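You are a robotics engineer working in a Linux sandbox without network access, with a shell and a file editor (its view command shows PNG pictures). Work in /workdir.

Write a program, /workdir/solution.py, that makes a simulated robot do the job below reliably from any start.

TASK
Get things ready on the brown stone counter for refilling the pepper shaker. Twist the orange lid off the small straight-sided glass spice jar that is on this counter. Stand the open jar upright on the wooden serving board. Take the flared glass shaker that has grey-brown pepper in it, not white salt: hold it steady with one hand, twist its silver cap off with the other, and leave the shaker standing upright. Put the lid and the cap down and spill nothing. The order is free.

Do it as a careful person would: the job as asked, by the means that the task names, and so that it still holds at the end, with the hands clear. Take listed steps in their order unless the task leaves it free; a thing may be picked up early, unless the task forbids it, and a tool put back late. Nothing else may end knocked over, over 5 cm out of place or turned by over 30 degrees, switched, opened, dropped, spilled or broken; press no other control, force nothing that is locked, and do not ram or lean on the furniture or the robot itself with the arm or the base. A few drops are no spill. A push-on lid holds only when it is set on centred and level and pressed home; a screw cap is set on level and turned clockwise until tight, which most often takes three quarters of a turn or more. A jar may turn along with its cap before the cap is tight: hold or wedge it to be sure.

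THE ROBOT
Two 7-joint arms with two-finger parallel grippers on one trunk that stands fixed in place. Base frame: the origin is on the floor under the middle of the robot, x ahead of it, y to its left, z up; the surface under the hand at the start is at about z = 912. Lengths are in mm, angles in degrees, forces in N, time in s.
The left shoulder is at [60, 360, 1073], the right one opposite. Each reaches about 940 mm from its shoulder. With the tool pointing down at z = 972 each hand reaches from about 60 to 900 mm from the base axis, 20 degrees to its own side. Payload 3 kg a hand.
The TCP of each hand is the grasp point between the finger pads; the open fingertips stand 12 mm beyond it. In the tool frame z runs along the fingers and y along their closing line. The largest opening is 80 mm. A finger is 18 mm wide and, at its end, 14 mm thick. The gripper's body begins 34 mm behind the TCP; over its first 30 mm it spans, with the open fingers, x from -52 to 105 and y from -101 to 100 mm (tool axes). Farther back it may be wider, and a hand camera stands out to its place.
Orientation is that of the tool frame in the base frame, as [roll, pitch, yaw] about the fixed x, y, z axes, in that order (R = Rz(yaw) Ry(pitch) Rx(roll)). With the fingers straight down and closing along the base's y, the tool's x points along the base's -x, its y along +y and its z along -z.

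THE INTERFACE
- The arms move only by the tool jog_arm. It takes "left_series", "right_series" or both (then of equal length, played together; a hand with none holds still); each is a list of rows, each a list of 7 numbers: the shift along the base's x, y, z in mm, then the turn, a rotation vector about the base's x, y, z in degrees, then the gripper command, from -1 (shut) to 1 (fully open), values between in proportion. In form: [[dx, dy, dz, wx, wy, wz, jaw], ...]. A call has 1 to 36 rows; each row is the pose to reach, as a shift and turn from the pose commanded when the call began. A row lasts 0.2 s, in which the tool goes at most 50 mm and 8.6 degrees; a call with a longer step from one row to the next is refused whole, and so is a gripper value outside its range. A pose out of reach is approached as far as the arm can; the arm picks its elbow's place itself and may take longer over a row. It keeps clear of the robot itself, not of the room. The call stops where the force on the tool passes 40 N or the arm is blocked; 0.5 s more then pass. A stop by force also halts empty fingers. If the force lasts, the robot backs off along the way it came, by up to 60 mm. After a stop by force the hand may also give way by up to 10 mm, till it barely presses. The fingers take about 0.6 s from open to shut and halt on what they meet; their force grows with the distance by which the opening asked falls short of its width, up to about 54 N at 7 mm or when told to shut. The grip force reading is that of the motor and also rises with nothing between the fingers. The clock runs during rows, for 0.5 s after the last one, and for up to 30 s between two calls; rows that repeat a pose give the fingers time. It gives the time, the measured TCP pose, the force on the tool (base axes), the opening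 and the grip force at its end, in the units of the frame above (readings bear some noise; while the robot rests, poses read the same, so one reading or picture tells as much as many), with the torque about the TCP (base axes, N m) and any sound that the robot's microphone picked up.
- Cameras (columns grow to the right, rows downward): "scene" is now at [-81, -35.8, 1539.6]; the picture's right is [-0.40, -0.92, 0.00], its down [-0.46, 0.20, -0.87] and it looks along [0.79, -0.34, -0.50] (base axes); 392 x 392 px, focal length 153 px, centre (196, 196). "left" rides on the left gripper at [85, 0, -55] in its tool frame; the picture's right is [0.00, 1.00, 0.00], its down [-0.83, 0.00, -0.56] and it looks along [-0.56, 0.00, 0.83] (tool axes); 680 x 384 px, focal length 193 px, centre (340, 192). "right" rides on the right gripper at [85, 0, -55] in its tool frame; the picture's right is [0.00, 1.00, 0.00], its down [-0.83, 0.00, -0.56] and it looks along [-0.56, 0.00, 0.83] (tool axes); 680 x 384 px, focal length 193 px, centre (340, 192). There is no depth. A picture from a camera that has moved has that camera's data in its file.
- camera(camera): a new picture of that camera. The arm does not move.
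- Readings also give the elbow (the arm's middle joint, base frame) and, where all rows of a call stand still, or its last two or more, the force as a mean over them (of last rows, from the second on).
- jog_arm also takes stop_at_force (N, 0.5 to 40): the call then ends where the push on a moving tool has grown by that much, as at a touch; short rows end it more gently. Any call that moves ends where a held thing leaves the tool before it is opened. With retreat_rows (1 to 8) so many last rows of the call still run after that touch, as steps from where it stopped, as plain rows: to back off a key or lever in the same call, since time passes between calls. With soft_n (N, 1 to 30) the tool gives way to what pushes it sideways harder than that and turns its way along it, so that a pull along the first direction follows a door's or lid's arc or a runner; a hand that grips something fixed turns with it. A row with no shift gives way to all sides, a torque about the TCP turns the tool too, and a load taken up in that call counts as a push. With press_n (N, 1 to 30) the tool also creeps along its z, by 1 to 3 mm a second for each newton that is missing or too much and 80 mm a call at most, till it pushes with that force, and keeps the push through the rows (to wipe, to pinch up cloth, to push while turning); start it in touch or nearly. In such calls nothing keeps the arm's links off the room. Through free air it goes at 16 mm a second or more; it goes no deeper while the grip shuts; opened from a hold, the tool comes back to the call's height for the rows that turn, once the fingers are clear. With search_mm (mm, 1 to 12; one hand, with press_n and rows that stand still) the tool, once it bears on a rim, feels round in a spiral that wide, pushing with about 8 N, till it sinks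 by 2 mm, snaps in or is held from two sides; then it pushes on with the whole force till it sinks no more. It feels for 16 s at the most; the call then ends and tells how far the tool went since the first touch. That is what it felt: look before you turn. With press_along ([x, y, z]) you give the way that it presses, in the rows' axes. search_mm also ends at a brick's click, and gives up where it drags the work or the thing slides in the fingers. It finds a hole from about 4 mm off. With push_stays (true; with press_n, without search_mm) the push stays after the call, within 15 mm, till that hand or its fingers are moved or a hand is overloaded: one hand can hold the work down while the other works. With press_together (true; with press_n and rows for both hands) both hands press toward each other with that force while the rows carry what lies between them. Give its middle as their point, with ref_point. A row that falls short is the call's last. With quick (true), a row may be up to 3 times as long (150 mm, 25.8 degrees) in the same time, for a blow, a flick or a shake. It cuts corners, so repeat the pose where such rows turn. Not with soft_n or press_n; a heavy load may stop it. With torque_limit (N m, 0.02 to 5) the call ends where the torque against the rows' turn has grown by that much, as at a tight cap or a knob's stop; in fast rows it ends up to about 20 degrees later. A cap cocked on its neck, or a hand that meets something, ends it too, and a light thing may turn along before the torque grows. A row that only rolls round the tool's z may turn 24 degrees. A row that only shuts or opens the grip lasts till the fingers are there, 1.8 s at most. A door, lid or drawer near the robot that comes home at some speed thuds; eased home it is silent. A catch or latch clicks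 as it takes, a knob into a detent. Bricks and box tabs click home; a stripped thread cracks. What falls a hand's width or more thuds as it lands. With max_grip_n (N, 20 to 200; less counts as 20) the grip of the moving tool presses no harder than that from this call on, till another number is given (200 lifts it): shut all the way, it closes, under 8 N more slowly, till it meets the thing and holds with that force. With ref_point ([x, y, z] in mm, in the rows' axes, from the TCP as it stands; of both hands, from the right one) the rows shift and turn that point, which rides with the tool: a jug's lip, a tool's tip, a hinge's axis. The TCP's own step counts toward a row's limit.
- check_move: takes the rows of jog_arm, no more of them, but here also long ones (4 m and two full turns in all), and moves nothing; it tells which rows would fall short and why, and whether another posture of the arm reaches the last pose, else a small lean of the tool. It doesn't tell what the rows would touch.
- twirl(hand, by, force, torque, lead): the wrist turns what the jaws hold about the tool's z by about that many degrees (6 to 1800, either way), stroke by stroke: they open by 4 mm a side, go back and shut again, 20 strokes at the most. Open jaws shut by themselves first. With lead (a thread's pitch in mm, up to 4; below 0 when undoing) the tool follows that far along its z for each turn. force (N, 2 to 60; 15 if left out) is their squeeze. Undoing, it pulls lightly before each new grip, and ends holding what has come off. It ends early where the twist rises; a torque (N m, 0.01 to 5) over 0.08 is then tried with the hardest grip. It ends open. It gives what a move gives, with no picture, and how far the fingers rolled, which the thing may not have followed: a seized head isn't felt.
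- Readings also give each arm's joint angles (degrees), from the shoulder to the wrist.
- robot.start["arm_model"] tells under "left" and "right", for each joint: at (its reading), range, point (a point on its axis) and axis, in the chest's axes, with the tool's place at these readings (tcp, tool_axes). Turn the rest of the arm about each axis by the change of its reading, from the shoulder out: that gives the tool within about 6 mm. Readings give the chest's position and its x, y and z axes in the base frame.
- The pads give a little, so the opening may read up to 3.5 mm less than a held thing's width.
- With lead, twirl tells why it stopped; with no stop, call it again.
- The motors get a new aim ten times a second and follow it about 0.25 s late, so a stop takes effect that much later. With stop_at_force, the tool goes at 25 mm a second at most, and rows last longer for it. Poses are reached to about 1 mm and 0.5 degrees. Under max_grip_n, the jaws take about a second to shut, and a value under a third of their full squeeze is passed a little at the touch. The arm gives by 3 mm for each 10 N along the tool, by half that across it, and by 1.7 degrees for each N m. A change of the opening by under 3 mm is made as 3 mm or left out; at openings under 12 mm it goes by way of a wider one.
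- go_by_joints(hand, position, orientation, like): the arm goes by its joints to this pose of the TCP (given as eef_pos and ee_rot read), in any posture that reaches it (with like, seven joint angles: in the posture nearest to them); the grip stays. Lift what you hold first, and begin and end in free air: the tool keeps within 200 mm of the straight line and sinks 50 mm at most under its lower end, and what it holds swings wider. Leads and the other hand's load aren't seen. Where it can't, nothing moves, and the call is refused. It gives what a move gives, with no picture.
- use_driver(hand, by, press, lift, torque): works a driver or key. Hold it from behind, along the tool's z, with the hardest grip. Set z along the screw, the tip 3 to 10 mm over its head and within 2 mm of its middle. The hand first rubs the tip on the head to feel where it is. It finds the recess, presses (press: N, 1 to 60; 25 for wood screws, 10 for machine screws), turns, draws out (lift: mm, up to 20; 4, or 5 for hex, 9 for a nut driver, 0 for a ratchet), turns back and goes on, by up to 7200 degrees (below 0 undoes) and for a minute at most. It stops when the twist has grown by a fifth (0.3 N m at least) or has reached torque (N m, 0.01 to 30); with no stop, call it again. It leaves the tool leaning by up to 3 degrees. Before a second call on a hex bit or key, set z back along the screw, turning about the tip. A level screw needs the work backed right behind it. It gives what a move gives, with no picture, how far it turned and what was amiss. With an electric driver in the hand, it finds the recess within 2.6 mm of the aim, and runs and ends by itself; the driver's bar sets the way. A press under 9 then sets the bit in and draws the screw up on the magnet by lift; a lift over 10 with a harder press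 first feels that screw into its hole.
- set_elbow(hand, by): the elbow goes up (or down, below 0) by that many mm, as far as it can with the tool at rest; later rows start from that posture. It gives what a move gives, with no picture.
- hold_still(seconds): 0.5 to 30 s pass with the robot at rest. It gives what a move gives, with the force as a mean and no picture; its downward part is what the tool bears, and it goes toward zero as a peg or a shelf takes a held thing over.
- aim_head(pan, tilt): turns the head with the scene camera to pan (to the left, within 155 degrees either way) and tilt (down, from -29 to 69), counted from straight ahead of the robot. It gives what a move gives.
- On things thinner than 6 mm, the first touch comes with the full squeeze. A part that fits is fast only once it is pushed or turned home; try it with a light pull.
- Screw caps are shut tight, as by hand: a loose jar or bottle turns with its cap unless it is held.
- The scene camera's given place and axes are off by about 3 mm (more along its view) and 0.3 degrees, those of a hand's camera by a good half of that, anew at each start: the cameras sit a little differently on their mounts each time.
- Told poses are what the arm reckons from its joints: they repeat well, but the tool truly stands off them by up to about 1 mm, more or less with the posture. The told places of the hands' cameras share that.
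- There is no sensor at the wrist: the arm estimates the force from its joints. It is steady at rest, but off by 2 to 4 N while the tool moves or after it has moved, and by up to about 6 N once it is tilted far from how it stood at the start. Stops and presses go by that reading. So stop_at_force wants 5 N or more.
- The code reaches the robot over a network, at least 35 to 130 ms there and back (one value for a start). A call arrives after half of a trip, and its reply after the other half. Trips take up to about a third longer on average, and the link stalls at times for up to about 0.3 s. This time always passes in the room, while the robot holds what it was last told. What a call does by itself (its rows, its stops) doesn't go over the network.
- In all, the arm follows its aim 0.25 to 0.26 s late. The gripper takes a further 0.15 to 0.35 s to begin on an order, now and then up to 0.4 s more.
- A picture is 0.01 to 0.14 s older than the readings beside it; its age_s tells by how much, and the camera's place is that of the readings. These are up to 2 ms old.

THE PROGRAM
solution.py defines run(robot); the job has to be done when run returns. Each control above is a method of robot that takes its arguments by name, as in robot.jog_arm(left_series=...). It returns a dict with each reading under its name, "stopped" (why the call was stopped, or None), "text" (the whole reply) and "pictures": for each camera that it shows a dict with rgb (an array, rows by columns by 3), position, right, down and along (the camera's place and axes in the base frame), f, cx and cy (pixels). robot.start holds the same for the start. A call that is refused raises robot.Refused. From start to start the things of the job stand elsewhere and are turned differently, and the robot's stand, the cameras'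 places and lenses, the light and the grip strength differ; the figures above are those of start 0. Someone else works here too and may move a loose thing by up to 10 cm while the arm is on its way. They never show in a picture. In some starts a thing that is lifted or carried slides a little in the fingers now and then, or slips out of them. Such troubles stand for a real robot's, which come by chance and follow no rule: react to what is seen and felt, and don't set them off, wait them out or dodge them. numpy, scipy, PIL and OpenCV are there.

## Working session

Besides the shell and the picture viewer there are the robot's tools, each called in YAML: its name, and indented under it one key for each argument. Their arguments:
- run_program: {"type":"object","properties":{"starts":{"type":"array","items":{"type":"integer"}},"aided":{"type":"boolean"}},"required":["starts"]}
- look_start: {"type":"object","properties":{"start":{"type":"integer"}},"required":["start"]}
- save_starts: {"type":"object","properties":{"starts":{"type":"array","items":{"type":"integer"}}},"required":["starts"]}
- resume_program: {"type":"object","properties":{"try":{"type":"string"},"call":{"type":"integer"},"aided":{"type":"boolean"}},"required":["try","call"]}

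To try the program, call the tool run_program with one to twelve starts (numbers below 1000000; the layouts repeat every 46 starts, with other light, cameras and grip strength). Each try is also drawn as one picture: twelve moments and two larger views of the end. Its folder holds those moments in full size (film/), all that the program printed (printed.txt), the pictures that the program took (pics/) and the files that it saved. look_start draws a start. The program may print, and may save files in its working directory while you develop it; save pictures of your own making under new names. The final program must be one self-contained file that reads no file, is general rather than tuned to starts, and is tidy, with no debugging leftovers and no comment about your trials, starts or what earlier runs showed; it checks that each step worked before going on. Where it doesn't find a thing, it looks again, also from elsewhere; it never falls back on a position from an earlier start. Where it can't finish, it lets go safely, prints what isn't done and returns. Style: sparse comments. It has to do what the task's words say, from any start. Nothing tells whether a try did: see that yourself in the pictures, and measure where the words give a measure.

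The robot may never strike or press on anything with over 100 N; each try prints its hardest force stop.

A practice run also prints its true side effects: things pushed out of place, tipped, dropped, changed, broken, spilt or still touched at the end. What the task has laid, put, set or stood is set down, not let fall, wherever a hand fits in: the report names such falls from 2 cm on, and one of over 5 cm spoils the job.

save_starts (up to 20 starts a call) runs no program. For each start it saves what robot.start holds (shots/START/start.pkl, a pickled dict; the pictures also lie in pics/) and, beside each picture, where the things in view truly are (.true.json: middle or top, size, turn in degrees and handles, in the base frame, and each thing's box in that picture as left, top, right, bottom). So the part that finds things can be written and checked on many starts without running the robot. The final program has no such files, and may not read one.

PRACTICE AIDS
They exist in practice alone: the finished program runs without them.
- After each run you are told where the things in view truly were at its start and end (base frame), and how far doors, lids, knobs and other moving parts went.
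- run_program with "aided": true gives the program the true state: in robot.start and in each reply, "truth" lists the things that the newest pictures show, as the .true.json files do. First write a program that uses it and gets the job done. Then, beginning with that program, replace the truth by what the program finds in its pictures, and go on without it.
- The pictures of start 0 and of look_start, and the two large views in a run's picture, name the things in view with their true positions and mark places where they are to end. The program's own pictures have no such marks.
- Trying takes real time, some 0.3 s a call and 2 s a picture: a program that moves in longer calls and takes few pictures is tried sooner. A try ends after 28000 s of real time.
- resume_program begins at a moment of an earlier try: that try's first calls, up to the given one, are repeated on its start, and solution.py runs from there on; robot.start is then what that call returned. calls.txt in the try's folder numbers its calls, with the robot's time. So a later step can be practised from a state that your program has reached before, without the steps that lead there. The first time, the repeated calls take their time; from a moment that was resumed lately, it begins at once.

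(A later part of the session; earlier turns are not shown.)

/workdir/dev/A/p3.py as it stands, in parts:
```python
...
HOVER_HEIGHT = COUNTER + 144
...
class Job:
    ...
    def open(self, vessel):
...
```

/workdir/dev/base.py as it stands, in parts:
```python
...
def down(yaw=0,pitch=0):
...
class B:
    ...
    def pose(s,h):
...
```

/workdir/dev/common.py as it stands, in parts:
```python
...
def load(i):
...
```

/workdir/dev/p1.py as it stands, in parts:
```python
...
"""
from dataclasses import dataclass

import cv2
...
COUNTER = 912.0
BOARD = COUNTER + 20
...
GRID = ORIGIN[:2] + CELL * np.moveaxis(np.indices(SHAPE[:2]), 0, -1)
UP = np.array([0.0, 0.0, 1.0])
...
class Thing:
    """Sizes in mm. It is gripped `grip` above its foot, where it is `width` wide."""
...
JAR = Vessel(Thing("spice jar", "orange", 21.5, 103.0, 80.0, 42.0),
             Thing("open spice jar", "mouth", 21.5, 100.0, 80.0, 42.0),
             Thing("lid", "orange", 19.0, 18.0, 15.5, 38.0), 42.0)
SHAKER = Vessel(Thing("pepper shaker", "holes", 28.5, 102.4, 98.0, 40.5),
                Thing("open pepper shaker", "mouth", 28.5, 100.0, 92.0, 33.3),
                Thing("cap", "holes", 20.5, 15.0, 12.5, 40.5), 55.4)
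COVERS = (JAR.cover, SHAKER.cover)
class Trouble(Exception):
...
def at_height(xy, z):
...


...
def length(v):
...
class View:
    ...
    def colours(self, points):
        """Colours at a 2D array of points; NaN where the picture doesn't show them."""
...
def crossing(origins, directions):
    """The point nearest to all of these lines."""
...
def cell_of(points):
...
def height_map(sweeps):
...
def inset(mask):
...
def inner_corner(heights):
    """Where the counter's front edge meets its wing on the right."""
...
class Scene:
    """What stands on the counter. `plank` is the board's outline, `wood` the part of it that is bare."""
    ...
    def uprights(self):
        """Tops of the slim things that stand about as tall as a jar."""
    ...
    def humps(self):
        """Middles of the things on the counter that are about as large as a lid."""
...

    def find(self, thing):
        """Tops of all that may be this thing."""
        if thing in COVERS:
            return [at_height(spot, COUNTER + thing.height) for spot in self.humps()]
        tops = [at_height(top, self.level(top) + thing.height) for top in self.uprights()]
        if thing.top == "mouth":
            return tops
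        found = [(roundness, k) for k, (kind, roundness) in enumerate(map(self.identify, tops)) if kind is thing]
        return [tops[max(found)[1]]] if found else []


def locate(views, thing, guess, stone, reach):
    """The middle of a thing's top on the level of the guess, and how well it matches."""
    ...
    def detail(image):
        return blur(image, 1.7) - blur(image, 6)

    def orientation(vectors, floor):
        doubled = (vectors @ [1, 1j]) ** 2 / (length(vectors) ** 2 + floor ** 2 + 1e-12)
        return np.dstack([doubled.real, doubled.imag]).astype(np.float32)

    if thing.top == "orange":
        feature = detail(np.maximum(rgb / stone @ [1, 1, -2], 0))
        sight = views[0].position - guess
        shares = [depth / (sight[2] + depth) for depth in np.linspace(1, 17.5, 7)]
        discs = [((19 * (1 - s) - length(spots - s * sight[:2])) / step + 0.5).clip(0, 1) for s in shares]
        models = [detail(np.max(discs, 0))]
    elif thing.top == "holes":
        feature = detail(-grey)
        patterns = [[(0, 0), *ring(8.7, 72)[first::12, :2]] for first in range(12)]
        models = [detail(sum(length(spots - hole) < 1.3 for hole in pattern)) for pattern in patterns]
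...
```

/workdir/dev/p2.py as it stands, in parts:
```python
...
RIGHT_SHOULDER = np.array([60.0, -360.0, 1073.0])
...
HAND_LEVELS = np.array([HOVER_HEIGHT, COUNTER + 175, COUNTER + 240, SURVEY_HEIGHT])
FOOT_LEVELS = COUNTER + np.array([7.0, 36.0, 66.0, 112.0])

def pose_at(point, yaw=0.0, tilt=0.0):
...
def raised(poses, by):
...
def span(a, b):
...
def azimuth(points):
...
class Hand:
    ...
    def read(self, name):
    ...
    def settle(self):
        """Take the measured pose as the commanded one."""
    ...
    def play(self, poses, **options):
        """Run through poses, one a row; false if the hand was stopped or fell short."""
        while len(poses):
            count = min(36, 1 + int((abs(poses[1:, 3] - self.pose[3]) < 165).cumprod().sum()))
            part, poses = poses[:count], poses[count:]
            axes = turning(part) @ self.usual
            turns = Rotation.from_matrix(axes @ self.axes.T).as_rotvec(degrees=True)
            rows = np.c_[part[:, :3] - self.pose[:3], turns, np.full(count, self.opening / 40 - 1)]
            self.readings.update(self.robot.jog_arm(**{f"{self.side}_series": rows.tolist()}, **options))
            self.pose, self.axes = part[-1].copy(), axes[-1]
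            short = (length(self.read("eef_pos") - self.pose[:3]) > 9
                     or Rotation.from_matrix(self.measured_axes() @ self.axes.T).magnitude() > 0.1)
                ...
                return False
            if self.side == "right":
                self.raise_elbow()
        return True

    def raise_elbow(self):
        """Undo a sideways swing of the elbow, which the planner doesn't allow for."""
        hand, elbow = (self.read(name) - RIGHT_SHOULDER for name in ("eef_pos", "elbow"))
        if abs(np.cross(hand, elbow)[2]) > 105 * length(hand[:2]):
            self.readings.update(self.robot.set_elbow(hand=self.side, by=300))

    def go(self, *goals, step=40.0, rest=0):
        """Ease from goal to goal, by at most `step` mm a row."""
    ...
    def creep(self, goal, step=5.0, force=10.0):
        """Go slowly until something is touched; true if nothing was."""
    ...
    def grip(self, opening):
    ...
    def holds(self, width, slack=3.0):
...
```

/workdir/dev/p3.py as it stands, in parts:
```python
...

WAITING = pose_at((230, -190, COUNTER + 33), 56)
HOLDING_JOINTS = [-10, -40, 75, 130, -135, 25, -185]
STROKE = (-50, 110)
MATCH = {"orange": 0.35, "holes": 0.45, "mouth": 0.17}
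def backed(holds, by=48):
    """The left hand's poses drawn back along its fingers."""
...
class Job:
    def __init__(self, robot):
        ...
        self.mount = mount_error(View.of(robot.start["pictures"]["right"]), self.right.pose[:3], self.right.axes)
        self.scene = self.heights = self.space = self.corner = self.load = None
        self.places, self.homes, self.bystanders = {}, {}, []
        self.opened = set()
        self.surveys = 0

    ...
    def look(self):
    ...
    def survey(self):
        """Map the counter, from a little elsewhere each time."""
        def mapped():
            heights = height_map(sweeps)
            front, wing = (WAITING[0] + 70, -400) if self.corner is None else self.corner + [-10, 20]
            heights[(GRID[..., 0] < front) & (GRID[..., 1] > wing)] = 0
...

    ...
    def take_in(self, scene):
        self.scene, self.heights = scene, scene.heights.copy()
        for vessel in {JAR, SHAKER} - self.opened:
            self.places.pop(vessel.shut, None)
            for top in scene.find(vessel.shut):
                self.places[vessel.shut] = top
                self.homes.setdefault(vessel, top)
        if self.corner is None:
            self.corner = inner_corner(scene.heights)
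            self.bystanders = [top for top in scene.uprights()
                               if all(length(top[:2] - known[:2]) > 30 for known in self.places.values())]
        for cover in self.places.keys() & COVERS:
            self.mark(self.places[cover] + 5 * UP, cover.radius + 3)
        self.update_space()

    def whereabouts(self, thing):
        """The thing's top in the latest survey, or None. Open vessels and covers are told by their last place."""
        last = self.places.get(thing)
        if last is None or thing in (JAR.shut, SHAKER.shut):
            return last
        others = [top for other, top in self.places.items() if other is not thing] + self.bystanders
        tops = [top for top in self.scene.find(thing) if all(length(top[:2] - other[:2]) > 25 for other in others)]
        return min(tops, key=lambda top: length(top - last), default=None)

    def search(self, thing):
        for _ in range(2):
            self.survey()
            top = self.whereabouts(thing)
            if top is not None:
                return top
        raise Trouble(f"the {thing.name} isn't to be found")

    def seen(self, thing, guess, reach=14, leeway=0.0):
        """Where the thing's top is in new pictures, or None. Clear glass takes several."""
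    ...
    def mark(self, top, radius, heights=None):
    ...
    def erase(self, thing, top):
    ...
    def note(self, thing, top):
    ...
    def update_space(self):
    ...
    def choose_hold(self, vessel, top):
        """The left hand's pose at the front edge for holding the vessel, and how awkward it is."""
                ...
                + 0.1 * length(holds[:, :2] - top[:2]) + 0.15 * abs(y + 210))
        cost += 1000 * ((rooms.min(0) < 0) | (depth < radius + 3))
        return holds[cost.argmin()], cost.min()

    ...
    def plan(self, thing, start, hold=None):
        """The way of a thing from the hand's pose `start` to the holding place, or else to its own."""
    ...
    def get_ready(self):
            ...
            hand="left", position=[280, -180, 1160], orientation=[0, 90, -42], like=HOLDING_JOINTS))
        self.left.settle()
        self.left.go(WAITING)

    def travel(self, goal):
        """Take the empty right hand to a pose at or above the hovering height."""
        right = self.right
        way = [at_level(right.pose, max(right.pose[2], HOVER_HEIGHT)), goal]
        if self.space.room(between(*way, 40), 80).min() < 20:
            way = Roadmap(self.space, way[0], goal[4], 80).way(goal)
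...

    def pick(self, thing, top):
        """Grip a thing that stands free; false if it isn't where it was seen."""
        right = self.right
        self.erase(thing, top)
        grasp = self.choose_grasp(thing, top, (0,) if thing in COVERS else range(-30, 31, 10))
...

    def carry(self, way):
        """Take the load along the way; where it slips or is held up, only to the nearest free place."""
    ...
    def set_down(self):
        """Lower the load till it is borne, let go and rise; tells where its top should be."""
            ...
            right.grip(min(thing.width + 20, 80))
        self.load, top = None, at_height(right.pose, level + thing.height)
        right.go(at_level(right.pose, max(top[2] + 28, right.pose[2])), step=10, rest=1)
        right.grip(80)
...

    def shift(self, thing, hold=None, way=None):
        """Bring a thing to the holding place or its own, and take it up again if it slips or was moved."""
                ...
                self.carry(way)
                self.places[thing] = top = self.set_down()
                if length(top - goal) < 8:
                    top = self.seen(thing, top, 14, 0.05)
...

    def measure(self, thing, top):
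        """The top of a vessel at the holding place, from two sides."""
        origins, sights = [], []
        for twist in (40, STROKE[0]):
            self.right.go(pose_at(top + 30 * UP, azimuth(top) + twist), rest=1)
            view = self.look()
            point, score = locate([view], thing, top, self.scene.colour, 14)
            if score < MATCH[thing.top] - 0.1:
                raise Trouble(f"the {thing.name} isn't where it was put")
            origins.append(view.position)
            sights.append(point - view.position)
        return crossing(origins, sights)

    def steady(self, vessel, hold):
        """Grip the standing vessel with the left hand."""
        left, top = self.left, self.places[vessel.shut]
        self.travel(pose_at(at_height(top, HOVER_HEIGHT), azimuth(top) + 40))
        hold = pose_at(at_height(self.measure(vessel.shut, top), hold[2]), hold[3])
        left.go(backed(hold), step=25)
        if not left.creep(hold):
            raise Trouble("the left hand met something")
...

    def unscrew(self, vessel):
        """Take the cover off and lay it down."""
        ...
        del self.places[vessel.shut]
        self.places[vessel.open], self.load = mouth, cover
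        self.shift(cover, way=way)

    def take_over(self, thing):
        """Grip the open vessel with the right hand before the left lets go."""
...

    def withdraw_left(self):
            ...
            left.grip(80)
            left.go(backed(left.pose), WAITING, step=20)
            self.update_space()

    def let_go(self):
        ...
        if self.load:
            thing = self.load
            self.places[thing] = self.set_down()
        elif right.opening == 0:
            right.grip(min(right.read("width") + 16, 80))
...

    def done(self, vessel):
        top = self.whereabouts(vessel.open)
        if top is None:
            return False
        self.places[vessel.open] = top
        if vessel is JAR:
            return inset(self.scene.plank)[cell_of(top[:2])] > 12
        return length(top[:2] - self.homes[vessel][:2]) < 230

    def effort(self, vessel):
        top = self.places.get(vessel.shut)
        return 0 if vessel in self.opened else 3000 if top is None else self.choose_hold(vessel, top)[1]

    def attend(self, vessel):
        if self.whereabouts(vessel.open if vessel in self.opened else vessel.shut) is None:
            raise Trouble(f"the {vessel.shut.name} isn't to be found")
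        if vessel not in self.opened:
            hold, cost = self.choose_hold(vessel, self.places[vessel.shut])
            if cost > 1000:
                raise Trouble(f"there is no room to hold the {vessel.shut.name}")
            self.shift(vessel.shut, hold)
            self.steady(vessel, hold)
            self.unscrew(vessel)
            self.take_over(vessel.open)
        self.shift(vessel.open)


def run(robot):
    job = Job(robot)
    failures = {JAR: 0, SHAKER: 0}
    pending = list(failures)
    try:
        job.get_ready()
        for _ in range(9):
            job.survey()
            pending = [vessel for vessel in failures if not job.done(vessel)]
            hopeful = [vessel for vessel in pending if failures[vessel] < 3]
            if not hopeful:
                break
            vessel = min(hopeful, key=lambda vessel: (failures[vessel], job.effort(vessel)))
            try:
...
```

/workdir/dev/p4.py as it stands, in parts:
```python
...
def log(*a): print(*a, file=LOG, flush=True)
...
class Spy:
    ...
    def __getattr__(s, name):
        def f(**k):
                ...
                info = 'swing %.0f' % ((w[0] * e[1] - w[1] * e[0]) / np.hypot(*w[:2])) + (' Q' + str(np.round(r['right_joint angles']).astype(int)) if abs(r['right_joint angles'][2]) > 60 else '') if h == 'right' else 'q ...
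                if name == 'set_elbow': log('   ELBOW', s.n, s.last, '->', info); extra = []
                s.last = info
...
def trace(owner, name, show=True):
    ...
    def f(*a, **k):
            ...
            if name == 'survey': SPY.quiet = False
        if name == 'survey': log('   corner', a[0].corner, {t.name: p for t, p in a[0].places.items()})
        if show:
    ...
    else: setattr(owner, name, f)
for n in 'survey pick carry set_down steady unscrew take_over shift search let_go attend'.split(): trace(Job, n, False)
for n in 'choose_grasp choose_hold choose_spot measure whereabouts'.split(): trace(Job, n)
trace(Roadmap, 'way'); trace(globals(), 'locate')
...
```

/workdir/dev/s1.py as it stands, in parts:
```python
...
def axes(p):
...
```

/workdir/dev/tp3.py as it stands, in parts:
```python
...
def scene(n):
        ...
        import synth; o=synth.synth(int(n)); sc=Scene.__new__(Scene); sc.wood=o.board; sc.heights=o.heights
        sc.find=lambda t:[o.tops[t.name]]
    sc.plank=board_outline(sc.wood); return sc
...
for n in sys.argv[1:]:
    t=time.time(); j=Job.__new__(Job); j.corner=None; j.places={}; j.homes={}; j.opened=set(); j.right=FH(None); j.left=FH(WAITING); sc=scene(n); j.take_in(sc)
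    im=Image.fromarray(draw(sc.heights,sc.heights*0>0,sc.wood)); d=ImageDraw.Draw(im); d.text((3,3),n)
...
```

```bash
cd /workdir/dev; python3 - <<'EOF'
import re,glob,numpy as np
for d in sorted(glob.glob('../runs/01[3-9]_*')+glob.glob('../runs/02[01]_*')):
    try: L=open(d+'/log.txt').read()
    except: continue
    T=re.findall(r'TRUTH \d+ pepper shaker \[(.*?)\]',L)
    if not T: continue
    a,b=(np.array(t.split(),float) for t in (T[0],T[-1]))
    print(d[8:],a,b,'%.0f'%np.linalg.norm((a-b)[:2]))
EOF
ls ../runs/021_start16 ../runs/023_start36; cat ../runs/023_start36/*.txt | tail -20 | cut -c1-200
```

```text
015_start14 [ 409. -498.  961.    0.] [404. -79. 962.   1.] 419
015_start17 [ 644. -490.  961.    0.] [493. -79. 962.   1.] 438
015_start2 [ 458. -448.  961.    0.] [404. -80. 962.   1.] 372
015_start26 [ 622. -268.  961.    0.] [527. -80. 962.   1.] 211
015_start3 [ 650. -617.  961.    0.] [ 650. -617.  961.    0.] 0
015_start34 [ 640. -550.  961.    0.] [430. -79. 962.   1.] 516
015_start35 [ 585. -552.  961.    0.] [ 420.  -95. 1075.    2.] 486
015_start36 [ 599. -496.  961.    0.] [ 695. -339.  962.    0.] 184
015_start40 [ 528. -691.  961.    0.] [ 5.270e+02 -6.910e+02  1.037e+03  1.000e+00] 1
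015_start43 [ 430. -375.  961.    0.] [404. -80. 962.   1.] 296
015_start44 [ 531. -538.  961.    0.] [ 464. -125.  962.    0.] 418
015_start8 [ 560. -488.  961.    0.] [454. -85. 961.   0.] 417
018_start0 [ 551. -270.  961.    0.] [ 539. -270.  962.    0.] 12
018_start3 [ 650. -617.  961.    0.] [ 650. -617.  961.    0.] 0
018_start35 [ 585. -552.  961.    0.] [ 605. -550.  962.    0.] 20
018_start39 [ 643. -416.  961.    0.] [ 634. -415.  962.    1.] 9
020_start0 [ 551. -270.  961.    0.] [ 539. -270.  962.    0.] 12
020_start3 [ 650. -617.  961.    0.] [ 650. -617.  961.    0.] 0
020_start33 [ 413. -323.  961.    0.] [ 470. -150.  961.    0.] 182
020_start40 [ 528. -691.  961.    0.] [ 406. -551.  962.    0.] 186
021_start11 [ 373. -551.  961.    0.] [ 361. -550.  961.    0.] 12
021_start12 [ 389. -525.  961.    0.] [ 385. -516.  962.    0.] 10
021_start14 [ 409. -498.  961.    0.] [ 399. -479.  962.    0.] 21
021_start16 [ 393. -164.  961.    0.] [ 490. -191.  962.    0.] 101
021_start17 [ 644. -490.  961.    0.] [ 656. -495.  962.    0.] 13
021_start22 [ 598. -255.  961.    0.] [ 590. -255.  961.    0.] 8
021_start26 [ 622. -268.  961.    0.] [ 626. -270.  962.    1.] 4
021_start3 [ 650. -617.  961.    0.] [ 463. -211.  962.    0.] 447
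021_start34 [ 640. -550.  961.    0.] [ 640. -530.  962.    0.] 20
021_start36 [ 599. -496.  961.    0.] [255. 250.  25. 100.] 821
021_start42 [ 509. -525.  961.    0.] [ 509. -525.  962.    0.] 0
021_start45 [ 620. -372.  961.    0.] [ 625. -375.  962.    0.] 6
../runs/021_start16:
calls.txt
film
film.png
log.txt
pics
printed.txt
solution.py

../runs/023_start36:
calls.txt
film
film.png
printed.txt
solution.py
272 470.6 s set_elbow
273 472.2 s jog_arm
274 475.2 s jog_arm
275 477.6 s jog_arm
276 478.8 s jog_arm
277 482.4 s jog_arm
278 485.4 s jog_arm
279 487.5 s jog_arm
280 491.5 s jog_arm
281 495.5 s jog_arm
282 497.2 s set_elbow
283 499.4 s jog_arm
284 500.8 s jog_arm
grip 477.6 [408.0, -158.9, 1003.8] w 34.8 g 15.8 [([407.0, -159.0, 962.0], 0)] None
up 485.4 [407.3, -159.4, 1010.3] w 34.8 g 16.6 [([407.0, -159.0, 968.0], 1)] None
go 487.5 [413.6, -166.4, 1040.2] w 34.8 g 16.2 [([413.0, -166.0, 997.0], 1)] None
go 491.5 [413.8, -250.2, 1039.8] w 34.8 g 16.0 [([413.0, -249.0, 997.0], 1)] None
go 497.2 [413.8, -334.8, 1040.1] w 34.8 g 15.9 [([414.0, -334.0, 997.0], 1)] None
go 499.4 [413.6, -358.3, 1011.5] w 34.8 g 15.8 [([414.0, -357.0, 969.0], 1)] None
end 500.8 [413.5, -358.2, 1011.5] w 34.8 g 15.8 [([413.0, -357.0, 969.0], 1)] None
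```

```bash
cd /workdir/dev
cat > tm2.py <<'EOF'
import pickle,time,sys,re
from p1 import *
np.set_printoptions(precision=0,suppress=True,linewidth=200)
D=pickle.load(open('/tmp/last.pkl','rb'))
rng=np.random.default_rng(0); out={}
for run,(V,T) in D.items():
    V=[View(*v) for v in V]; S=[[V[0]]]
    for a,b in zip(V,V[1:]):
        if length(a.axes[2]-b.axes[2])<.05 and 35<length(a.position-b.position)<60: S[-1].append(b)
        else: S.append([b])
    sc=Scene(V,height_map(S)); out[run]=sc
    L=open('../runs/'+run+'/log.txt').read()
    H=sc.humps(); print(run,'humps',np.array(H).tolist() and np.round(H).astype(int).tolist(),'upr',np.round(sc.uprights())[:,:2].astype(int).tolist())
    for name,thing in (('lid',JAR.cover),('pepper shaker cap',SHAKER.cover)):
        true=at_height(np.array(re.findall(r'TRUTH \d+ %s \[(.*?)\]'%name,L)[-1].split(),float),COUNTER+thing.height); guess=true+[*rng.uniform(-60,60,2),0]
        near=sorted(V,key=lambda v:length(v.position-guess)+999*np.isnan(v.colours(guess[None,None])).any())[:12]
        a,s=locate(near,thing,guess,sc.colour,130); b,s2=locate(V,thing,guess,sc.colour,130)
        print('   ',name,true,'hump %.0f'%min([length(h-true[:2]) for h in H],default=999),'h %.0f'%(sc.heights[length(GRID-true[:2])<15].mean()-912),'near err %.1f s %.2f'%(length(a-true),s),'all err %.1f s %.2f'%(length(b-true),s2),flush=True)
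pickle.dump(out,open('/tmp/lastsc.pkl','wb'))
EOF
python3 tm2.py
```

```text
020_start0 humps [[324, 11], [447, -337], [517, -167], [549, 180]] upr [[339, -630], [409, -927], [549, -272], [651, -180], [672, -370], [711, 64]]
    lid [ 444. -336.  930.] hump 3 h 24 near err 3.1 s 0.43 all err 135.4 s 1.00
    pepper shaker cap [ 516. -165.  927.] hump 2 h 21 near err 1.9 s 0.78 all err 1.9 s 0.77
020_start33 humps [[545, -130], [585, -60], [607, -618], [660, -698], [689, -734], [828, 28]] upr [[307, -623], [386, -780], [388, -630], [417, -854], [475, -153], [524, -338], [581, -279], [756, 64], [1038, -123]]
    lid [ 546. -126.  930.] hump 4 h 23 near err 150.7 s 0.71 all err 101.0 s 0.92
    pepper shaker cap [585. -55. 927.] hump 5 h 19 near err 1.8 s 0.86 all err 2.2 s 0.81
020_start40 humps [[259, -150], [300, -542], [518, 167], [567, -374], [599, 41], [649, 139]] upr [[410, -560], [428, -844], [437, -782], [435, -628], [663, -250], [714, -435]]
    lid [ 566. -374.  930.] hump 1 h 21 near err 2.2 s 0.45 all err 168.8 s 1.00
    pepper shaker cap [ 301. -541.  927.] hump 2 h 21 near err 1.6 s 0.83 all err 1.6 s 0.82
021_start11 humps [[471, -413], [481, -316]] upr [[362, -554], [389, -776], [598, -224], [628, -128]]
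    lid [ 480. -319.  930.] hump 3 h 24 near err 97.0 s 1.00 all err 100.4 s 1.00
    pepper shaker cap [ 470. -415.  927.] hump 2 h 21 near err 1.5 s 0.50 all err 1.5 s 0.51
021_start12 humps [[458, -451], [524, -501]] upr [[283, -675], [322, -827], [340, -676], [386, -516], [506, -321], [523, -249]]
    lid [ 455. -455.  930.] hump 5 h 22 near err 81.2 s 1.00 all err 95.7 s 0.70
    pepper shaker cap [ 524. -504.  927.] hump 3 h 21 near err 1.9 s 0.42 all err 2.0 s 0.48
021_start14 humps [[348, 12], [372, 162], [446, 154], [451, -350], [493, -195], [504, 172], [540, 181]] upr [[325, -623], [300, -781], [401, -483], [405, -912], [576, -322], [648, -285], [972, -169]]
    lid [ 489. -200.  930.] hump 6 h 23 near err 178.8 s 1.00 all err 241.6 s 1.00
    pepper shaker cap [ 450. -350.  927.] hump 1 h 22 near err 1.0 s 0.81 all err 1.2 s 0.81
021_start16 humps [[436, -415], [498, -311], [518, 3], [753, 9]] upr [[385, -780], [386, -627], [640, -109], [669, -302]]
    lid [ 435. -417.  930.] hump 2 h 23 near err 4.8 s 0.52 all err 108.6 s 1.00
    pepper shaker cap [ 497. -314.  927.] hump 3 h 20 near err 2.9 s 0.81 all err 2.5 s 0.80
021_start17 humps [[486, -414], [582, -274]] upr [[308, -627], [438, -784], [434, -625], [658, -499], [679, -109], [706, -304]]
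    lid [ 484. -414.  930.] hump 2 h 24 near err 93.6 s 1.00 all err 117.6 s 1.00
    pepper shaker cap [ 581. -274.  927.] hump 1 h 21 near err 1.6 s 0.72 all err 1.6 s 0.65
021_start22 humps [[400, 79], [436, -417], [501, -328], [504, 29], [590, 15], [773, -108]] upr [[386, -628], [455, -892], [597, -257], [701, -148], [719, -341], [758, 65]]
    lid [ 499. -325.  930.] hump 4 h 22 near err 143.0 s 1.00 all err 177.3 s 1.00
    pepper shaker cap [ 434. -415.  927.] hump 3 h 22 near err 2.6 s 0.67 all err 2.8 s 0.61
021_start26 humps [[429, 0], [488, -418], [514, 176], [524, 136], [539, -322], [631, 111], [651, 171], [779, 36]] upr [[310, -628], [373, -786], [436, -783], [434, -629], [632, -272], [746, -67], [767, -262]]
    lid [ 488. -416.  930.] hump 2 h 25 near err 126.3 s 1.00 all err 135.7 s 1.00
    pepper shaker cap [ 540. -320.  927.] hump 2 h 21 near err 1.0 s 0.80 all err 1.0 s 0.76
021_start34 humps [[432, 16], [440, -419], [578, -312], [756, 14]] upr [[285, -735], [308, -623], [335, -783], [390, -629], [394, -777], [514, -160], [644, -532], [693, -208], [753, 63]]
    lid [ 576. -310.  930.] hump 3 h 24 near err 3.0 s 0.53 all err 2.2 s 0.29
    pepper shaker cap [ 436. -416.  927.] hump 5 h 22 near err 2.6 s 0.83 all err 3.1 s 0.80
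021_start42 humps [[254, -140], [560, -305], [565, -385], [643, 163]] upr [[303, -679], [434, -677], [513, -529], [743, -133], [771, -321], [816, 12], [889, 115]]
    lid [ 561. -306.  930.] hump 1 h 23 near err 5.3 s 0.48 all err 4.4 s 0.30
    pepper shaker cap [ 565. -386.  927.] hump 1 h 22 near err 2.0 s 0.82 all err 1.6 s 0.81
021_start45 humps [[547, -409], [569, -60], [596, -170]] upr [[313, -679], [436, -838], [436, -680], [630, -378], [752, -203], [769, -392]]
    lid [ 594. -170.  930.] hump 2 h 22 near err 211.2 s 1.00 all err 146.2 s 1.00
    pepper shaker cap [ 545. -405.  927.] hump 5 h 20 near err 2.4 s 0.75 all err 2.4 s 0.70
```

```bash
cd /workdir/dev; mkdir -p B1; cp p?.py B1/; python3 - <<'EOF'
def sub(f,a,b):
    s=open(f).read(); assert s.count(a)==1,(f,a,s.count(a)); open(f,'w').write(s.replace(a,b))
# vision
sub('p1.py','Thing("open spice jar", "mouth", 21.5, 100.0, 80.0, 42.0)','Thing("open spice jar", "mouth", 21.5, 100.0, 74.0, 42.0)')
sub('p1.py','''    def find(self, thing):
        """Tops of all that may be this thing."""
        if thing in COVERS:
            return [at_height(spot, COUNTER + thing.height) for spot in self.humps()]
        tops = [at_height(top, self.level(top) + thing.height) for top in self.uprights()]
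        if thing.top == "mouth":
            return tops
        found = [(roundness, k) for k, (kind, roundness) in enumerate(map(self.identify, tops)) if kind is thing]
        return [tops[max(found)[1]]] if found else []
''','''    def standing(self, thing):
        return [at_height(top, self.level(top) + thing.height) for top in self.uprights()]

    def find(self, thing):
        """The top of a shut vessel, or None."""
        tops = self.standing(thing)
        found = [(roundness, k) for k, (kind, roundness) in enumerate(map(self.identify, tops)) if kind is thing]
        return tops[max(found)[1]] if found else None

    def candidates(self, thing, last):
        """Tops of what may be a cover or an open vessel. Stereo can miss clear glass, so its rim is sought too."""
        if thing in COVERS:
            return [at_height(spot, COUNTER + thing.height) for spot in self.humps()]
        tops = self.standing(thing)
        for level in (COUNTER, BOARD):
            top, score = locate(self.views, thing, at_height(last, level + thing.height), self.colour, 125)
            if score > 0.4 and self.level(top) == level:
                tops.append(top)
        return tops
''')
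sub('p1.py','feature = detail(np.maximum(rgb / stone @ [1, 1, -2], 0))','feature = detail(np.maximum(rgb / stone @ [1, 1, -2], 0) + 0.01 * grey)')
# planner
sub('p2.py','[7.0, 36.0, 66.0, 112.0]','[7.0, 28.0, 66.0, 112.0]')
sub('p2.py','''            if self.side == "right":
                self.raise_elbow()
        return True

    def raise_elbow(self):
        """Undo a sideways swing of the elbow, which the planner doesn't allow for."""
        hand, elbow = (self.read(name) - RIGHT_SHOULDER for name in ("eef_pos", "elbow"))
        if abs(np.cross(hand, elbow)[2]) > 105 * length(hand[:2]):
            self.readings.update(self.robot.set_elbow(hand=self.side, by=300))
''','''            if self.side == "right" and self.elbow_swing() > 105:
                self.raise_elbow(300)
        return True

    def elbow_swing(self):
        """How far the right elbow stands out to the side, where the planner doesn't expect it."""
        hand, elbow = (self.read(name) - RIGHT_SHOULDER for name in ("eef_pos", "elbow"))
        return abs(np.cross(hand, elbow)[2]) / length(hand[:2])

    def raise_elbow(self, by):
        self.readings.update(self.robot.set_elbow(hand=self.side, by=by))
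''')
# job
sub('p3.py','WAITING = pose_at((230, -190, COUNTER + 33), 56)\n','WAITING = pose_at((240, -190, COUNTER + 33), 56)\nWAITING_ELBOW = 1320.0\n')
sub('p3.py','WAITING[0] + 70','WAITING[0] + 62')
sub('p3.py','''        self.places, self.homes, self.bystanders = {}, {}, []
        self.opened = set()
''','''        self.places, self.homes, self.bystanders = {}, {}, []
        self.opened, self.sighted = set(), set()
''')
sub('p3.py','''        self.scene, self.heights = scene, scene.heights.copy()
        for vessel in {JAR, SHAKER} - self.opened:
            self.places.pop(vessel.shut, None)
            for top in scene.find(vessel.shut):
                self.places[vessel.shut] = top
                self.homes.setdefault(vessel, top)
        if self.corner is None:
            self.corner = inner_corner(scene.heights)
            self.bystanders = [top for top in scene.uprights()
                               if all(length(top[:2] - known[:2]) > 30 for known in self.places.values())]
        for cover in self.places.keys() & COVERS:
            self.mark(self.places[cover] + 5 * UP, cover.radius + 3)
        self.update_space()

    def whereabouts(self, thing):
        """The thing's top in the latest survey, or None. Open vessels and covers are told by their last place."""
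        last = self.places.get(thing)
        if last is None or thing in (JAR.shut, SHAKER.shut):
            return last
        others = [top for other, top in self.places.items() if other is not thing] + self.bystanders
        tops = [top for top in self.scene.find(thing) if all(length(top[:2] - other[:2]) > 25 for other in others)]
        return min(tops, key=lambda top: length(top - last), default=None)

    def search(self, thing):
        for _ in range(2):
            self.survey()
            top = self.whereabouts(thing)
            if top is not None:
                return top
        raise Trouble(f"the {thing.name} isn't to be found")
''','''        self.scene, self.heights, self.sighted = scene, scene.heights.copy(), set()
        for vessel in (JAR, SHAKER):
            for thing in (vessel.open, vessel.cover) if vessel in self.opened else (vessel.shut,):
                top = scene.find(thing) if thing is vessel.shut else self.track(thing)
                if top is not None:
                    self.sighted.add(thing)
                    self.places[thing] = top
                    self.homes.setdefault(vessel, top)
                if thing is not vessel.shut:
                    self.mark(self.places[thing] + 5 * UP, thing.radius + 3)
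        if self.corner is None:
            self.corner = inner_corner(scene.heights)
            self.bystanders = [spot for spot in scene.uprights() + scene.humps()
                               if all(length(spot[:2] - top[:2]) > 30 for top in self.places.values())]
        self.update_space()

    def track(self, thing):
        """The top of a cover or an open vessel near its last place, or None."""
        last = self.places[thing]
        others = [top for other, top in self.places.items() if other is not thing]
        tops = [top for top in self.scene.candidates(thing, last) if length(top - last) < 15 or
                length(top - last) < 200 and all(length(top[:2] - other[:2]) > 25 for other in others + self.bystanders)]
        return min(tops, key=lambda top: length(top - last), default=None)

    def search(self, thing):
        for _ in range(2):
            self.survey()
            if thing in self.sighted:
                return self.places[thing]
        raise Trouble(f"the {thing.name} isn't to be found")
''')
sub('p3.py','''        self.left.settle()
        self.left.go(WAITING)
''','''        self.left.settle()
        self.park_left()

    def park_left(self, *via):
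        """The raised elbow keeps the left arm off the trunk."""
        self.left.go(*via, WAITING, step=20)
        self.left.raise_elbow(WAITING_ELBOW - self.left.read("elbow")[2])
''')
sub('p3.py','''            left.go(backed(left.pose), WAITING, step=20)
''','''            self.park_left(backed(left.pose))
''')
sub('p3.py','''        self.places[vessel.open], self.load = mouth, cover
''','''        self.places[vessel.open], self.places[cover], self.load = mouth, top, cover
''')
s=open('p3.py').read(); s=s[:s.index('    def done(self, vessel):')]+'''    def done(self, vessel):
        if vessel.open not in self.sighted:
            return False
        spot = self.places[vessel.open][:2]
        if vessel is JAR:
            return inset(self.scene.plank)[cell_of(spot)] > 12
        return length(spot - self.homes[vessel][:2]) < 230

    def effort(self, vessel):
        if vessel.shut in self.sighted:
            return self.choose_hold(vessel, self.places[vessel.shut])[1]
        return 0 if vessel.open in self.sighted else 3000

    def attend(self, vessel):
        if not self.sighted & {vessel.shut, vessel.open}:
            raise Trouble(f"the {vessel.shut.name} isn't to be found")
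        if vessel not in self.opened:
            hold, cost = self.choose_hold(vessel, self.places[vessel.shut])
            if cost > 1000:
                raise Trouble(f"there is no room to hold the {vessel.shut.name}")
            self.shift(vessel.shut, hold)
            self.steady(vessel, hold)
            self.unscrew(vessel)
            self.take_over(vessel.open)
        self.shift(vessel.open)


def run(robot):
    job = Job(robot)
    pending, setbacks = [JAR, SHAKER], Counter()
    try:
        job.get_ready()
        for _ in range(10):
            vessel = None
            try:
                job.survey()
                pending = [v for v in (JAR, SHAKER) if not job.done(v)]
                hopeful = [v for v in pending if setbacks[v] < 3]
                if not hopeful:
                    break
                vessel = min(hopeful, key=lambda v: (setbacks[v], job.effort(v)))
                job.attend(vessel)
            except (Trouble, robot.Refused) as trouble:
                print("Setback:", trouble)
                setbacks[vessel] += 1
                job.let_go()
                if setbacks[None] == 3:
                    break
    except (Trouble, robot.Refused) as trouble:
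        print("Stopped:", trouble)
    for vessel in pending:
        print(f"Not done: the {vessel.shut.name}", "isn't in its place" if vessel in job.opened else "isn't open")
    if not pending:
        print("Done: the open jar stands on the board, the open shaker on the counter.")
'''
open('p3.py','w').write(s)
sub('p1.py','from dataclasses import dataclass\n','from collections import Counter\nfrom dataclasses import dataclass\n')
sub('p4.py','choose_spot measure whereabouts','choose_spot measure')
sub('p4.py',"{t.name: p for t, p in a[0].places.items()})","{t.name + ('' if t in a[0].sighted else ' UNSEEN'): p for t, p in a[0].places.items()})")
sub('p4.py',"if name == 'set_elbow': log('   ELBOW', s.n, s.last, '->', info); extra = []","if name == 'set_elbow': log('   ELBOW', s.n, s.last, '->', info, r[h + '_elbow'], r['stopped'] or ''); extra = []")
sub('tp3.py',"sc.find=lambda t:[o.tops[t.name]]","sc.find=lambda t:o.tops[t.name]")
EOF
grep -n "others = \|whereabouts" p3.py; (python3 tp3.py $(seq 0 2 45) > /tmp/tpa.txt 2>&1 &  python3 tp3.py $(seq 1 2 45) > /tmp/tpb.txt 2>&1; wait); cat /tmp/tpa.txt /tmp/tpb.txt | wc -l
```

```text
81:        others = [top for other, top in self.places.items() if other is not thing]
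Still running in the background as job /tmp/bash_jobs.1000/b8a9099b40ea (pid 6630).
```

```bash
cd /workdir/dev; python3 - <<'EOF'
def sub(f,a,b):
    s=open(f).read(); assert s.count(a)==1,(f,a,s.count(a)); open(f,'w').write(s.replace(a,b))
s=open('p3.py').read()
a=s.index('    def shift(self, thing, hold=None, way=None):'); b=s.index('    def measure(self')
s=s[:a]+'''    def deliver(self, way):
        """Carry the load along the way and set it down; true if it is then seen at the way's end."""
        thing = self.load
        self.carry(way)
        top = self.set_down()
        if length(top[:2] - way[-1, :2]) < 8:
            top = self.seen(thing, top, 14, 0.05)
        if top is None or length(top[:2] - way[-1, :2]) >= 8:
            return False
        self.note(thing, top)
        return True

    def shift(self, thing, hold=None):
        """Bring a thing to the holding place or its own, and take it up again if it slips or was moved."""
        for _ in range(8):
            if not (self.load or self.pick(thing)):
                self.search(thing)
                continue
            way = self.plan(thing, self.right.pose, hold)
            if self.deliver(way):
                return
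            self.search(thing)
            if thing not in COVERS and length(self.places[thing][:2] - way[-1, :2]) < 12:
                return
        raise Trouble(f"the {thing.name} didn't get to its place")

'''+s[b:]
open('p3.py','w').write(s)
sub('p3.py','''            if thing in self.sighted:
                return self.places[thing]
''','''            if thing in self.sighted:
                return
''')
sub('p3.py','''    def pick(self, thing, top):
        """Grip a thing that stands free; false if it isn't where it was seen."""
        right = self.right
''','''    def pick(self, thing):
        """Grip a thing that stands free; false if it isn't where it was seen."""
        right, top = self.right, self.places[thing]
''')
sub('p3.py','''        self.load, top = None, at_height(right.pose, level + thing.height)
''','''        self.load = None
        self.places[thing] = top = at_height(right.pose, level + thing.height)
''')
sub('p3.py','''            thing = self.load
            self.places[thing] = self.set_down()
''','''            self.set_down()
''')
sub('p3.py','''    def measure(self, thing, top):
        """The top of a vessel at the holding place, from two sides."""
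        origins, sights = [], []
        for twist in (40, STROKE[0]):
            self.right.go(pose_at(top + 30 * UP, azimuth(top) + twist), rest=1)
            view = self.look()
            point, score = locate([view], thing, top, self.scene.colour, 14)
            if score < MATCH[thing.top] - 0.1:
                raise Trouble(f"the {thing.name} isn't where it was put")
            origins.append(view.position)
            sights.append(point - view.position)
        return crossing(origins, sights)

    def steady(self, vessel, hold):
        """Grip the standing vessel with the left hand."""
        left, top = self.left, self.places[vessel.shut]
        self.travel(pose_at(at_height(top, HOVER_HEIGHT), azimuth(top) + 40))
        hold = pose_at(at_height(self.measure(vessel.shut, top), hold[2]), hold[3])
        left.go(backed(hold), step=25)
''','''    def measure(self, vessel):
        """The top of a shut vessel at the holding place, from two sides; None if no cover shows there."""
        top, origins, sights = self.places[vessel.shut], [], []
        if length(self.right.pose[:2] - top[:2]) > 15 or self.right.pose[4]:
            self.travel(pose_at(at_height(top, HOVER_HEIGHT), azimuth(top) + 40))
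        for twist in (40, STROKE[0]):
            self.right.go(pose_at(top + 30 * UP, azimuth(top) + twist), rest=1)
            view = self.look()
            point, score = locate([view], vessel.shut, top, self.scene.colour, 14)
            if score < MATCH[vessel.shut.top] - 0.1:
                return None
            origins.append(view.position)
            sights.append(point - view.position)
        return crossing(origins, sights)

    def steady(self, vessel, hold):
        """Grip the standing vessel with the left hand."""
        left, top = self.left, self.measure(vessel)
        if top is None:
            raise Trouble(f"the {vessel.shut.name} isn't where it was put")
        hold = pose_at(at_height(top, hold[2]), hold[3])
        left.go(backed(hold), step=25)
''')
s=open('p3.py').read()
a=s.index('    def unscrew(self, vessel):'); b=s.index('    def take_over(self')
s=s[:a]+'''    def unscrew(self, vessel, top):
        """Twist the cover till it lifts off; tells its way to a free place."""
        left, right, cover = self.left, self.right, vessel.cover
        first, last = (pose_at(top - (cover.height - cover.grip) * UP, azimuth(top) + twist) for twist in STROKE)
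        way = self.plan(cover, last)
        for stroke in range(8):
            rise = min(1.3 * stroke, 3)
            right.grip(cover.width + 16)
            right.go(raised(first, rise))
            right.grip(0)
            if not right.holds(cover.width):
                raise Trouble(f"the {cover.name} wasn't gripped")
            end = raised(last, rise + 1.3)
            right.go(end, rest=1)
            if not left.holds(vessel.barrel):
                raise Trouble(f"the {vessel.shut.name} left the holding hand")
            if stroke:
                before = right.read("eef_pos")[2]
                right.go(raised(end, 5), rest=2)
                if right.read("eef_pos")[2] - before > 4 and right.creep(way[0], 4, 12):
                    self.load = cover
                    return way
                right.go(end)
        raise Trouble(f"the {cover.name} doesn't come off")

    def uncover(self, vessel):
        """Take the cover off and lay it down. If it slips, it is sought on the vessel, then on the counter."""
        top = self.measure(vessel)
        if top is None:
            raise Trouble(f"the {vessel.shut.name} isn't in the holding hand")
        self.erase(vessel.shut, top)
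        self.note(vessel.open, at_height(top, COUNTER + vessel.open.height))
        for _ in range(3):
            laid = self.deliver(self.unscrew(vessel, top))
            top = None if laid else self.measure(vessel)
            if top is None:
                break
        else:
            raise Trouble(f"the {vessel.cover.name} stays on")
        self.opened.add(vessel)
        del self.places[vessel.shut]
        if not laid:
            self.search(vessel.cover)
            self.shift(vessel.cover)
        self.laid.add(vessel.cover)

'''+s[b:]
open('p3.py','w').write(s)
sub('p3.py','''        self.opened, self.sighted = set(), set()
''','''        self.opened, self.laid, self.sighted = set(), set(), set()
        self.holds, self.failed_holds = {}, []
''')
sub('p3.py','''            hold, cost = self.choose_hold(vessel, self.places[vessel.shut])
            if cost > 1000:
                raise Trouble(f"there is no room to hold the {vessel.shut.name}")
            self.shift(vessel.shut, hold)
            self.steady(vessel, hold)
            self.unscrew(vessel)
            self.take_over(vessel.open)
''','''            self.fetch(vessel)
            self.uncover(vessel)
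            self.take_over(vessel.open)
''')
sub('p3.py','''    def unscrew(self, vessel, top):''','''    def fetch(self, vessel):
        """Get the vessel into the left hand. Once held, it isn't moved again: its cover may be loose."""
        top, hold = self.places[vessel.shut], self.holds.get(vessel)
        if hold is None or length(hold[:2] - top[:2]) > 15:
            hold, cost = self.choose_hold(vessel, top)
            if cost > 1000:
                raise Trouble(f"there is no room to hold the {vessel.shut.name}")
            self.shift(vessel.shut, hold)
        try:
            self.steady(vessel, hold)
        except Trouble:
            self.failed_holds.append(hold)
            raise
        self.holds[vessel] = hold

    def unscrew(self, vessel, top):''')
sub('p3.py','''        cost += 1000 * ((rooms.min(0) < 0)''','''        cost += sum(40 * (span(holds, failed) < 30) for failed in self.failed_holds)
        cost += 1000 * ((rooms.min(0) < 0)''')
sub('p3.py','''    for vessel in pending:
        print(f"Not done: the {vessel.shut.name}", "isn't in its place" if vessel in job.opened else "isn't open")
    if not pending:
        print("Done: the open jar stands on the board, the open shaker on the counter.")
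''','''    undone = [f"the {v.shut.name} isn't {'in its place' if v in job.opened else 'open'}" for v in pending]
    undone += [f"the {v.cover.name} wasn't laid down" for v in job.opened if v.cover not in job.laid]
    print("Not done: " + "; ".join(undone) if undone else "Done: both are open, and the jar stands on the board.")
''')
sub('p4.py',"'survey pick carry set_down steady unscrew take_over shift search let_go attend'","'survey pick carry set_down steady uncover unscrew take_over shift search let_go attend'")
sub('tp3.py',"j.opened=set();","j.opened=set(); j.failed_holds=[];")
sub('tq.py',"j.opened=set();","j.opened=set(); j.failed_holds=[];")
EOF
cat /tmp/tpa.txt /tmp/tpb.txt | wc -l
```

```text
68
```

```bash
cd /workdir/dev; cat /tmp/tpa.txt /tmp/tpb.txt > /tmp/tp.txt; wc -l /tmp/tp.txt; grep -c TROUBLE /tmp/tp.txt; grep TROUBLE /tmp/tp.txt; python3 - <<'EOF'
import re
for l in open('/tmp/tp.txt'):
    r=[int(x) for x in re.findall(r'(?: r|hand |in )(-?\d+)',l)]; z=[int(x) for x in re.findall(r' z (\d+)',l)]; ld=[int(x) for x in re.findall(r'load (-?\d+)',l)]
    if min(r)<9 or min(ld)<4 or max(z)>30 or ' cap ' in l and z[-1]>10: print(l.strip())
EOF
```

```text
92 /tmp/tp.txt
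0
4 cap hold 47,-210,28 c9 g 10,0 r28 in 28 | hand 28 load -6 z 7 | cov hand 15 load 12 r28 | back 0,0 r28 in 28 | hand 28 load 19 z 7 r28 free 59 away 121 52s
6 lid hold 49,-180,26 c8 g 50,0 r28 in 28 | hand 28 load 26 z 7 | cov hand 7 load 28 r22 | back -30,0 r19 in 28 | hand 19 load 6 z 28 r28 free 44 23s
10 lid hold 47,-210,28 c15 g 40,0 r28 in 28 | hand 28 load 21 z 7 | cov hand 8 load 8 r28 | back -30,0 r19 in 28 | hand 22 load 3 z 28 r28 free 40 22s
16 cap hold 45,-230,30 c10 g 30,0 r28 in 28 | hand 28 load -6 z 7 | cov hand 14 load 12 r28 | back 0,0 r28 in 28 | hand 28 load 19 z 7 r28 free 112 away 98 21s
18 cap hold 47,-210,28 c29 g -20,0 r28 in 28 | hand 28 load 3 z 7 | cov hand 15 load 16 r28 | back 0,0 r28 in 28 | hand 16 load 11 z 28 r28 free 62 away 58 35s
22 lid hold 47,-210,28 c18 g 30,0 r28 in 28 | hand 28 load 21 z 7 | cov hand 6 load 7 r28 | back 150,-20 r19 in 28 | hand 19 load 5 z 66 r24 free 38 23s
36 cap hold 38,-160,24 c79 g 0,0 r28 in 19 | hand 22 load 9 z 28 | cov hand 15 load 17 r16 | back 0,0 r28 in 25 | hand 22 load 3 z 28 r28 free 87 away 1 37s
3 cap hold 47,-210,28 c45 g 110,-20 r26 in 22 | hand 18 load 10 z 28 | cov hand 12 load 27 r28 | back 0,0 r28 in 28 | hand 21 load 8 z 28 r24 free 61 away 178 43s
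11 cap hold 47,-210,28 c34 g -60,-10 r28 in 28 | hand 20 load 14 z 7 | cov hand 15 load 15 r28 | back 0,0 r28 in 28 | hand 18 load 8 z 28 r28 free 62 away 8 40s
15 lid hold 47,-210,28 c1 g 20,0 r28 in 28 | hand 28 load 26 z 7 | cov hand 4 load 7 r10 | back -30,0 r19 in 28 | hand 22 load 12 z 28 r28 free 47 23s
33 lid hold 47,-210,28 c3 g -40,0 r28 in 28 | hand 28 load 1 z 7 | cov hand 14 load 28 r28 | back -40,0 r17 in 28 | hand 23 load 16 z 28 r28 free 48 24s
33 cap hold 47,-210,28 c11 g 10,0 r28 in 28 | hand 28 load 14 z 7 | cov hand 15 load 2 r28 | back 0,0 r28 in 28 | hand 28 load 11 z 7 r28 free 56 away 186 41s
35 cap hold 39,-320,30 c91 g -30,0 r27 in 24 | hand 22 load 8 z 28 | cov hand 15 load 5 r28 | back -10,0 r28 in 25 | hand 22 load 9 z 28 r27 free 59 away 9 45s
```

```bash
cd /workdir/dev; cat p1.py p2.py p3.py p4.py > ../solution.py; python3 -m pyflakes ../solution.py 2>&1 | head; python3 -c "import sys; sys.path.insert(0,'..'); import solution"; rm -f log.txt
```

```text
python3.13: No module named pyflakes
```

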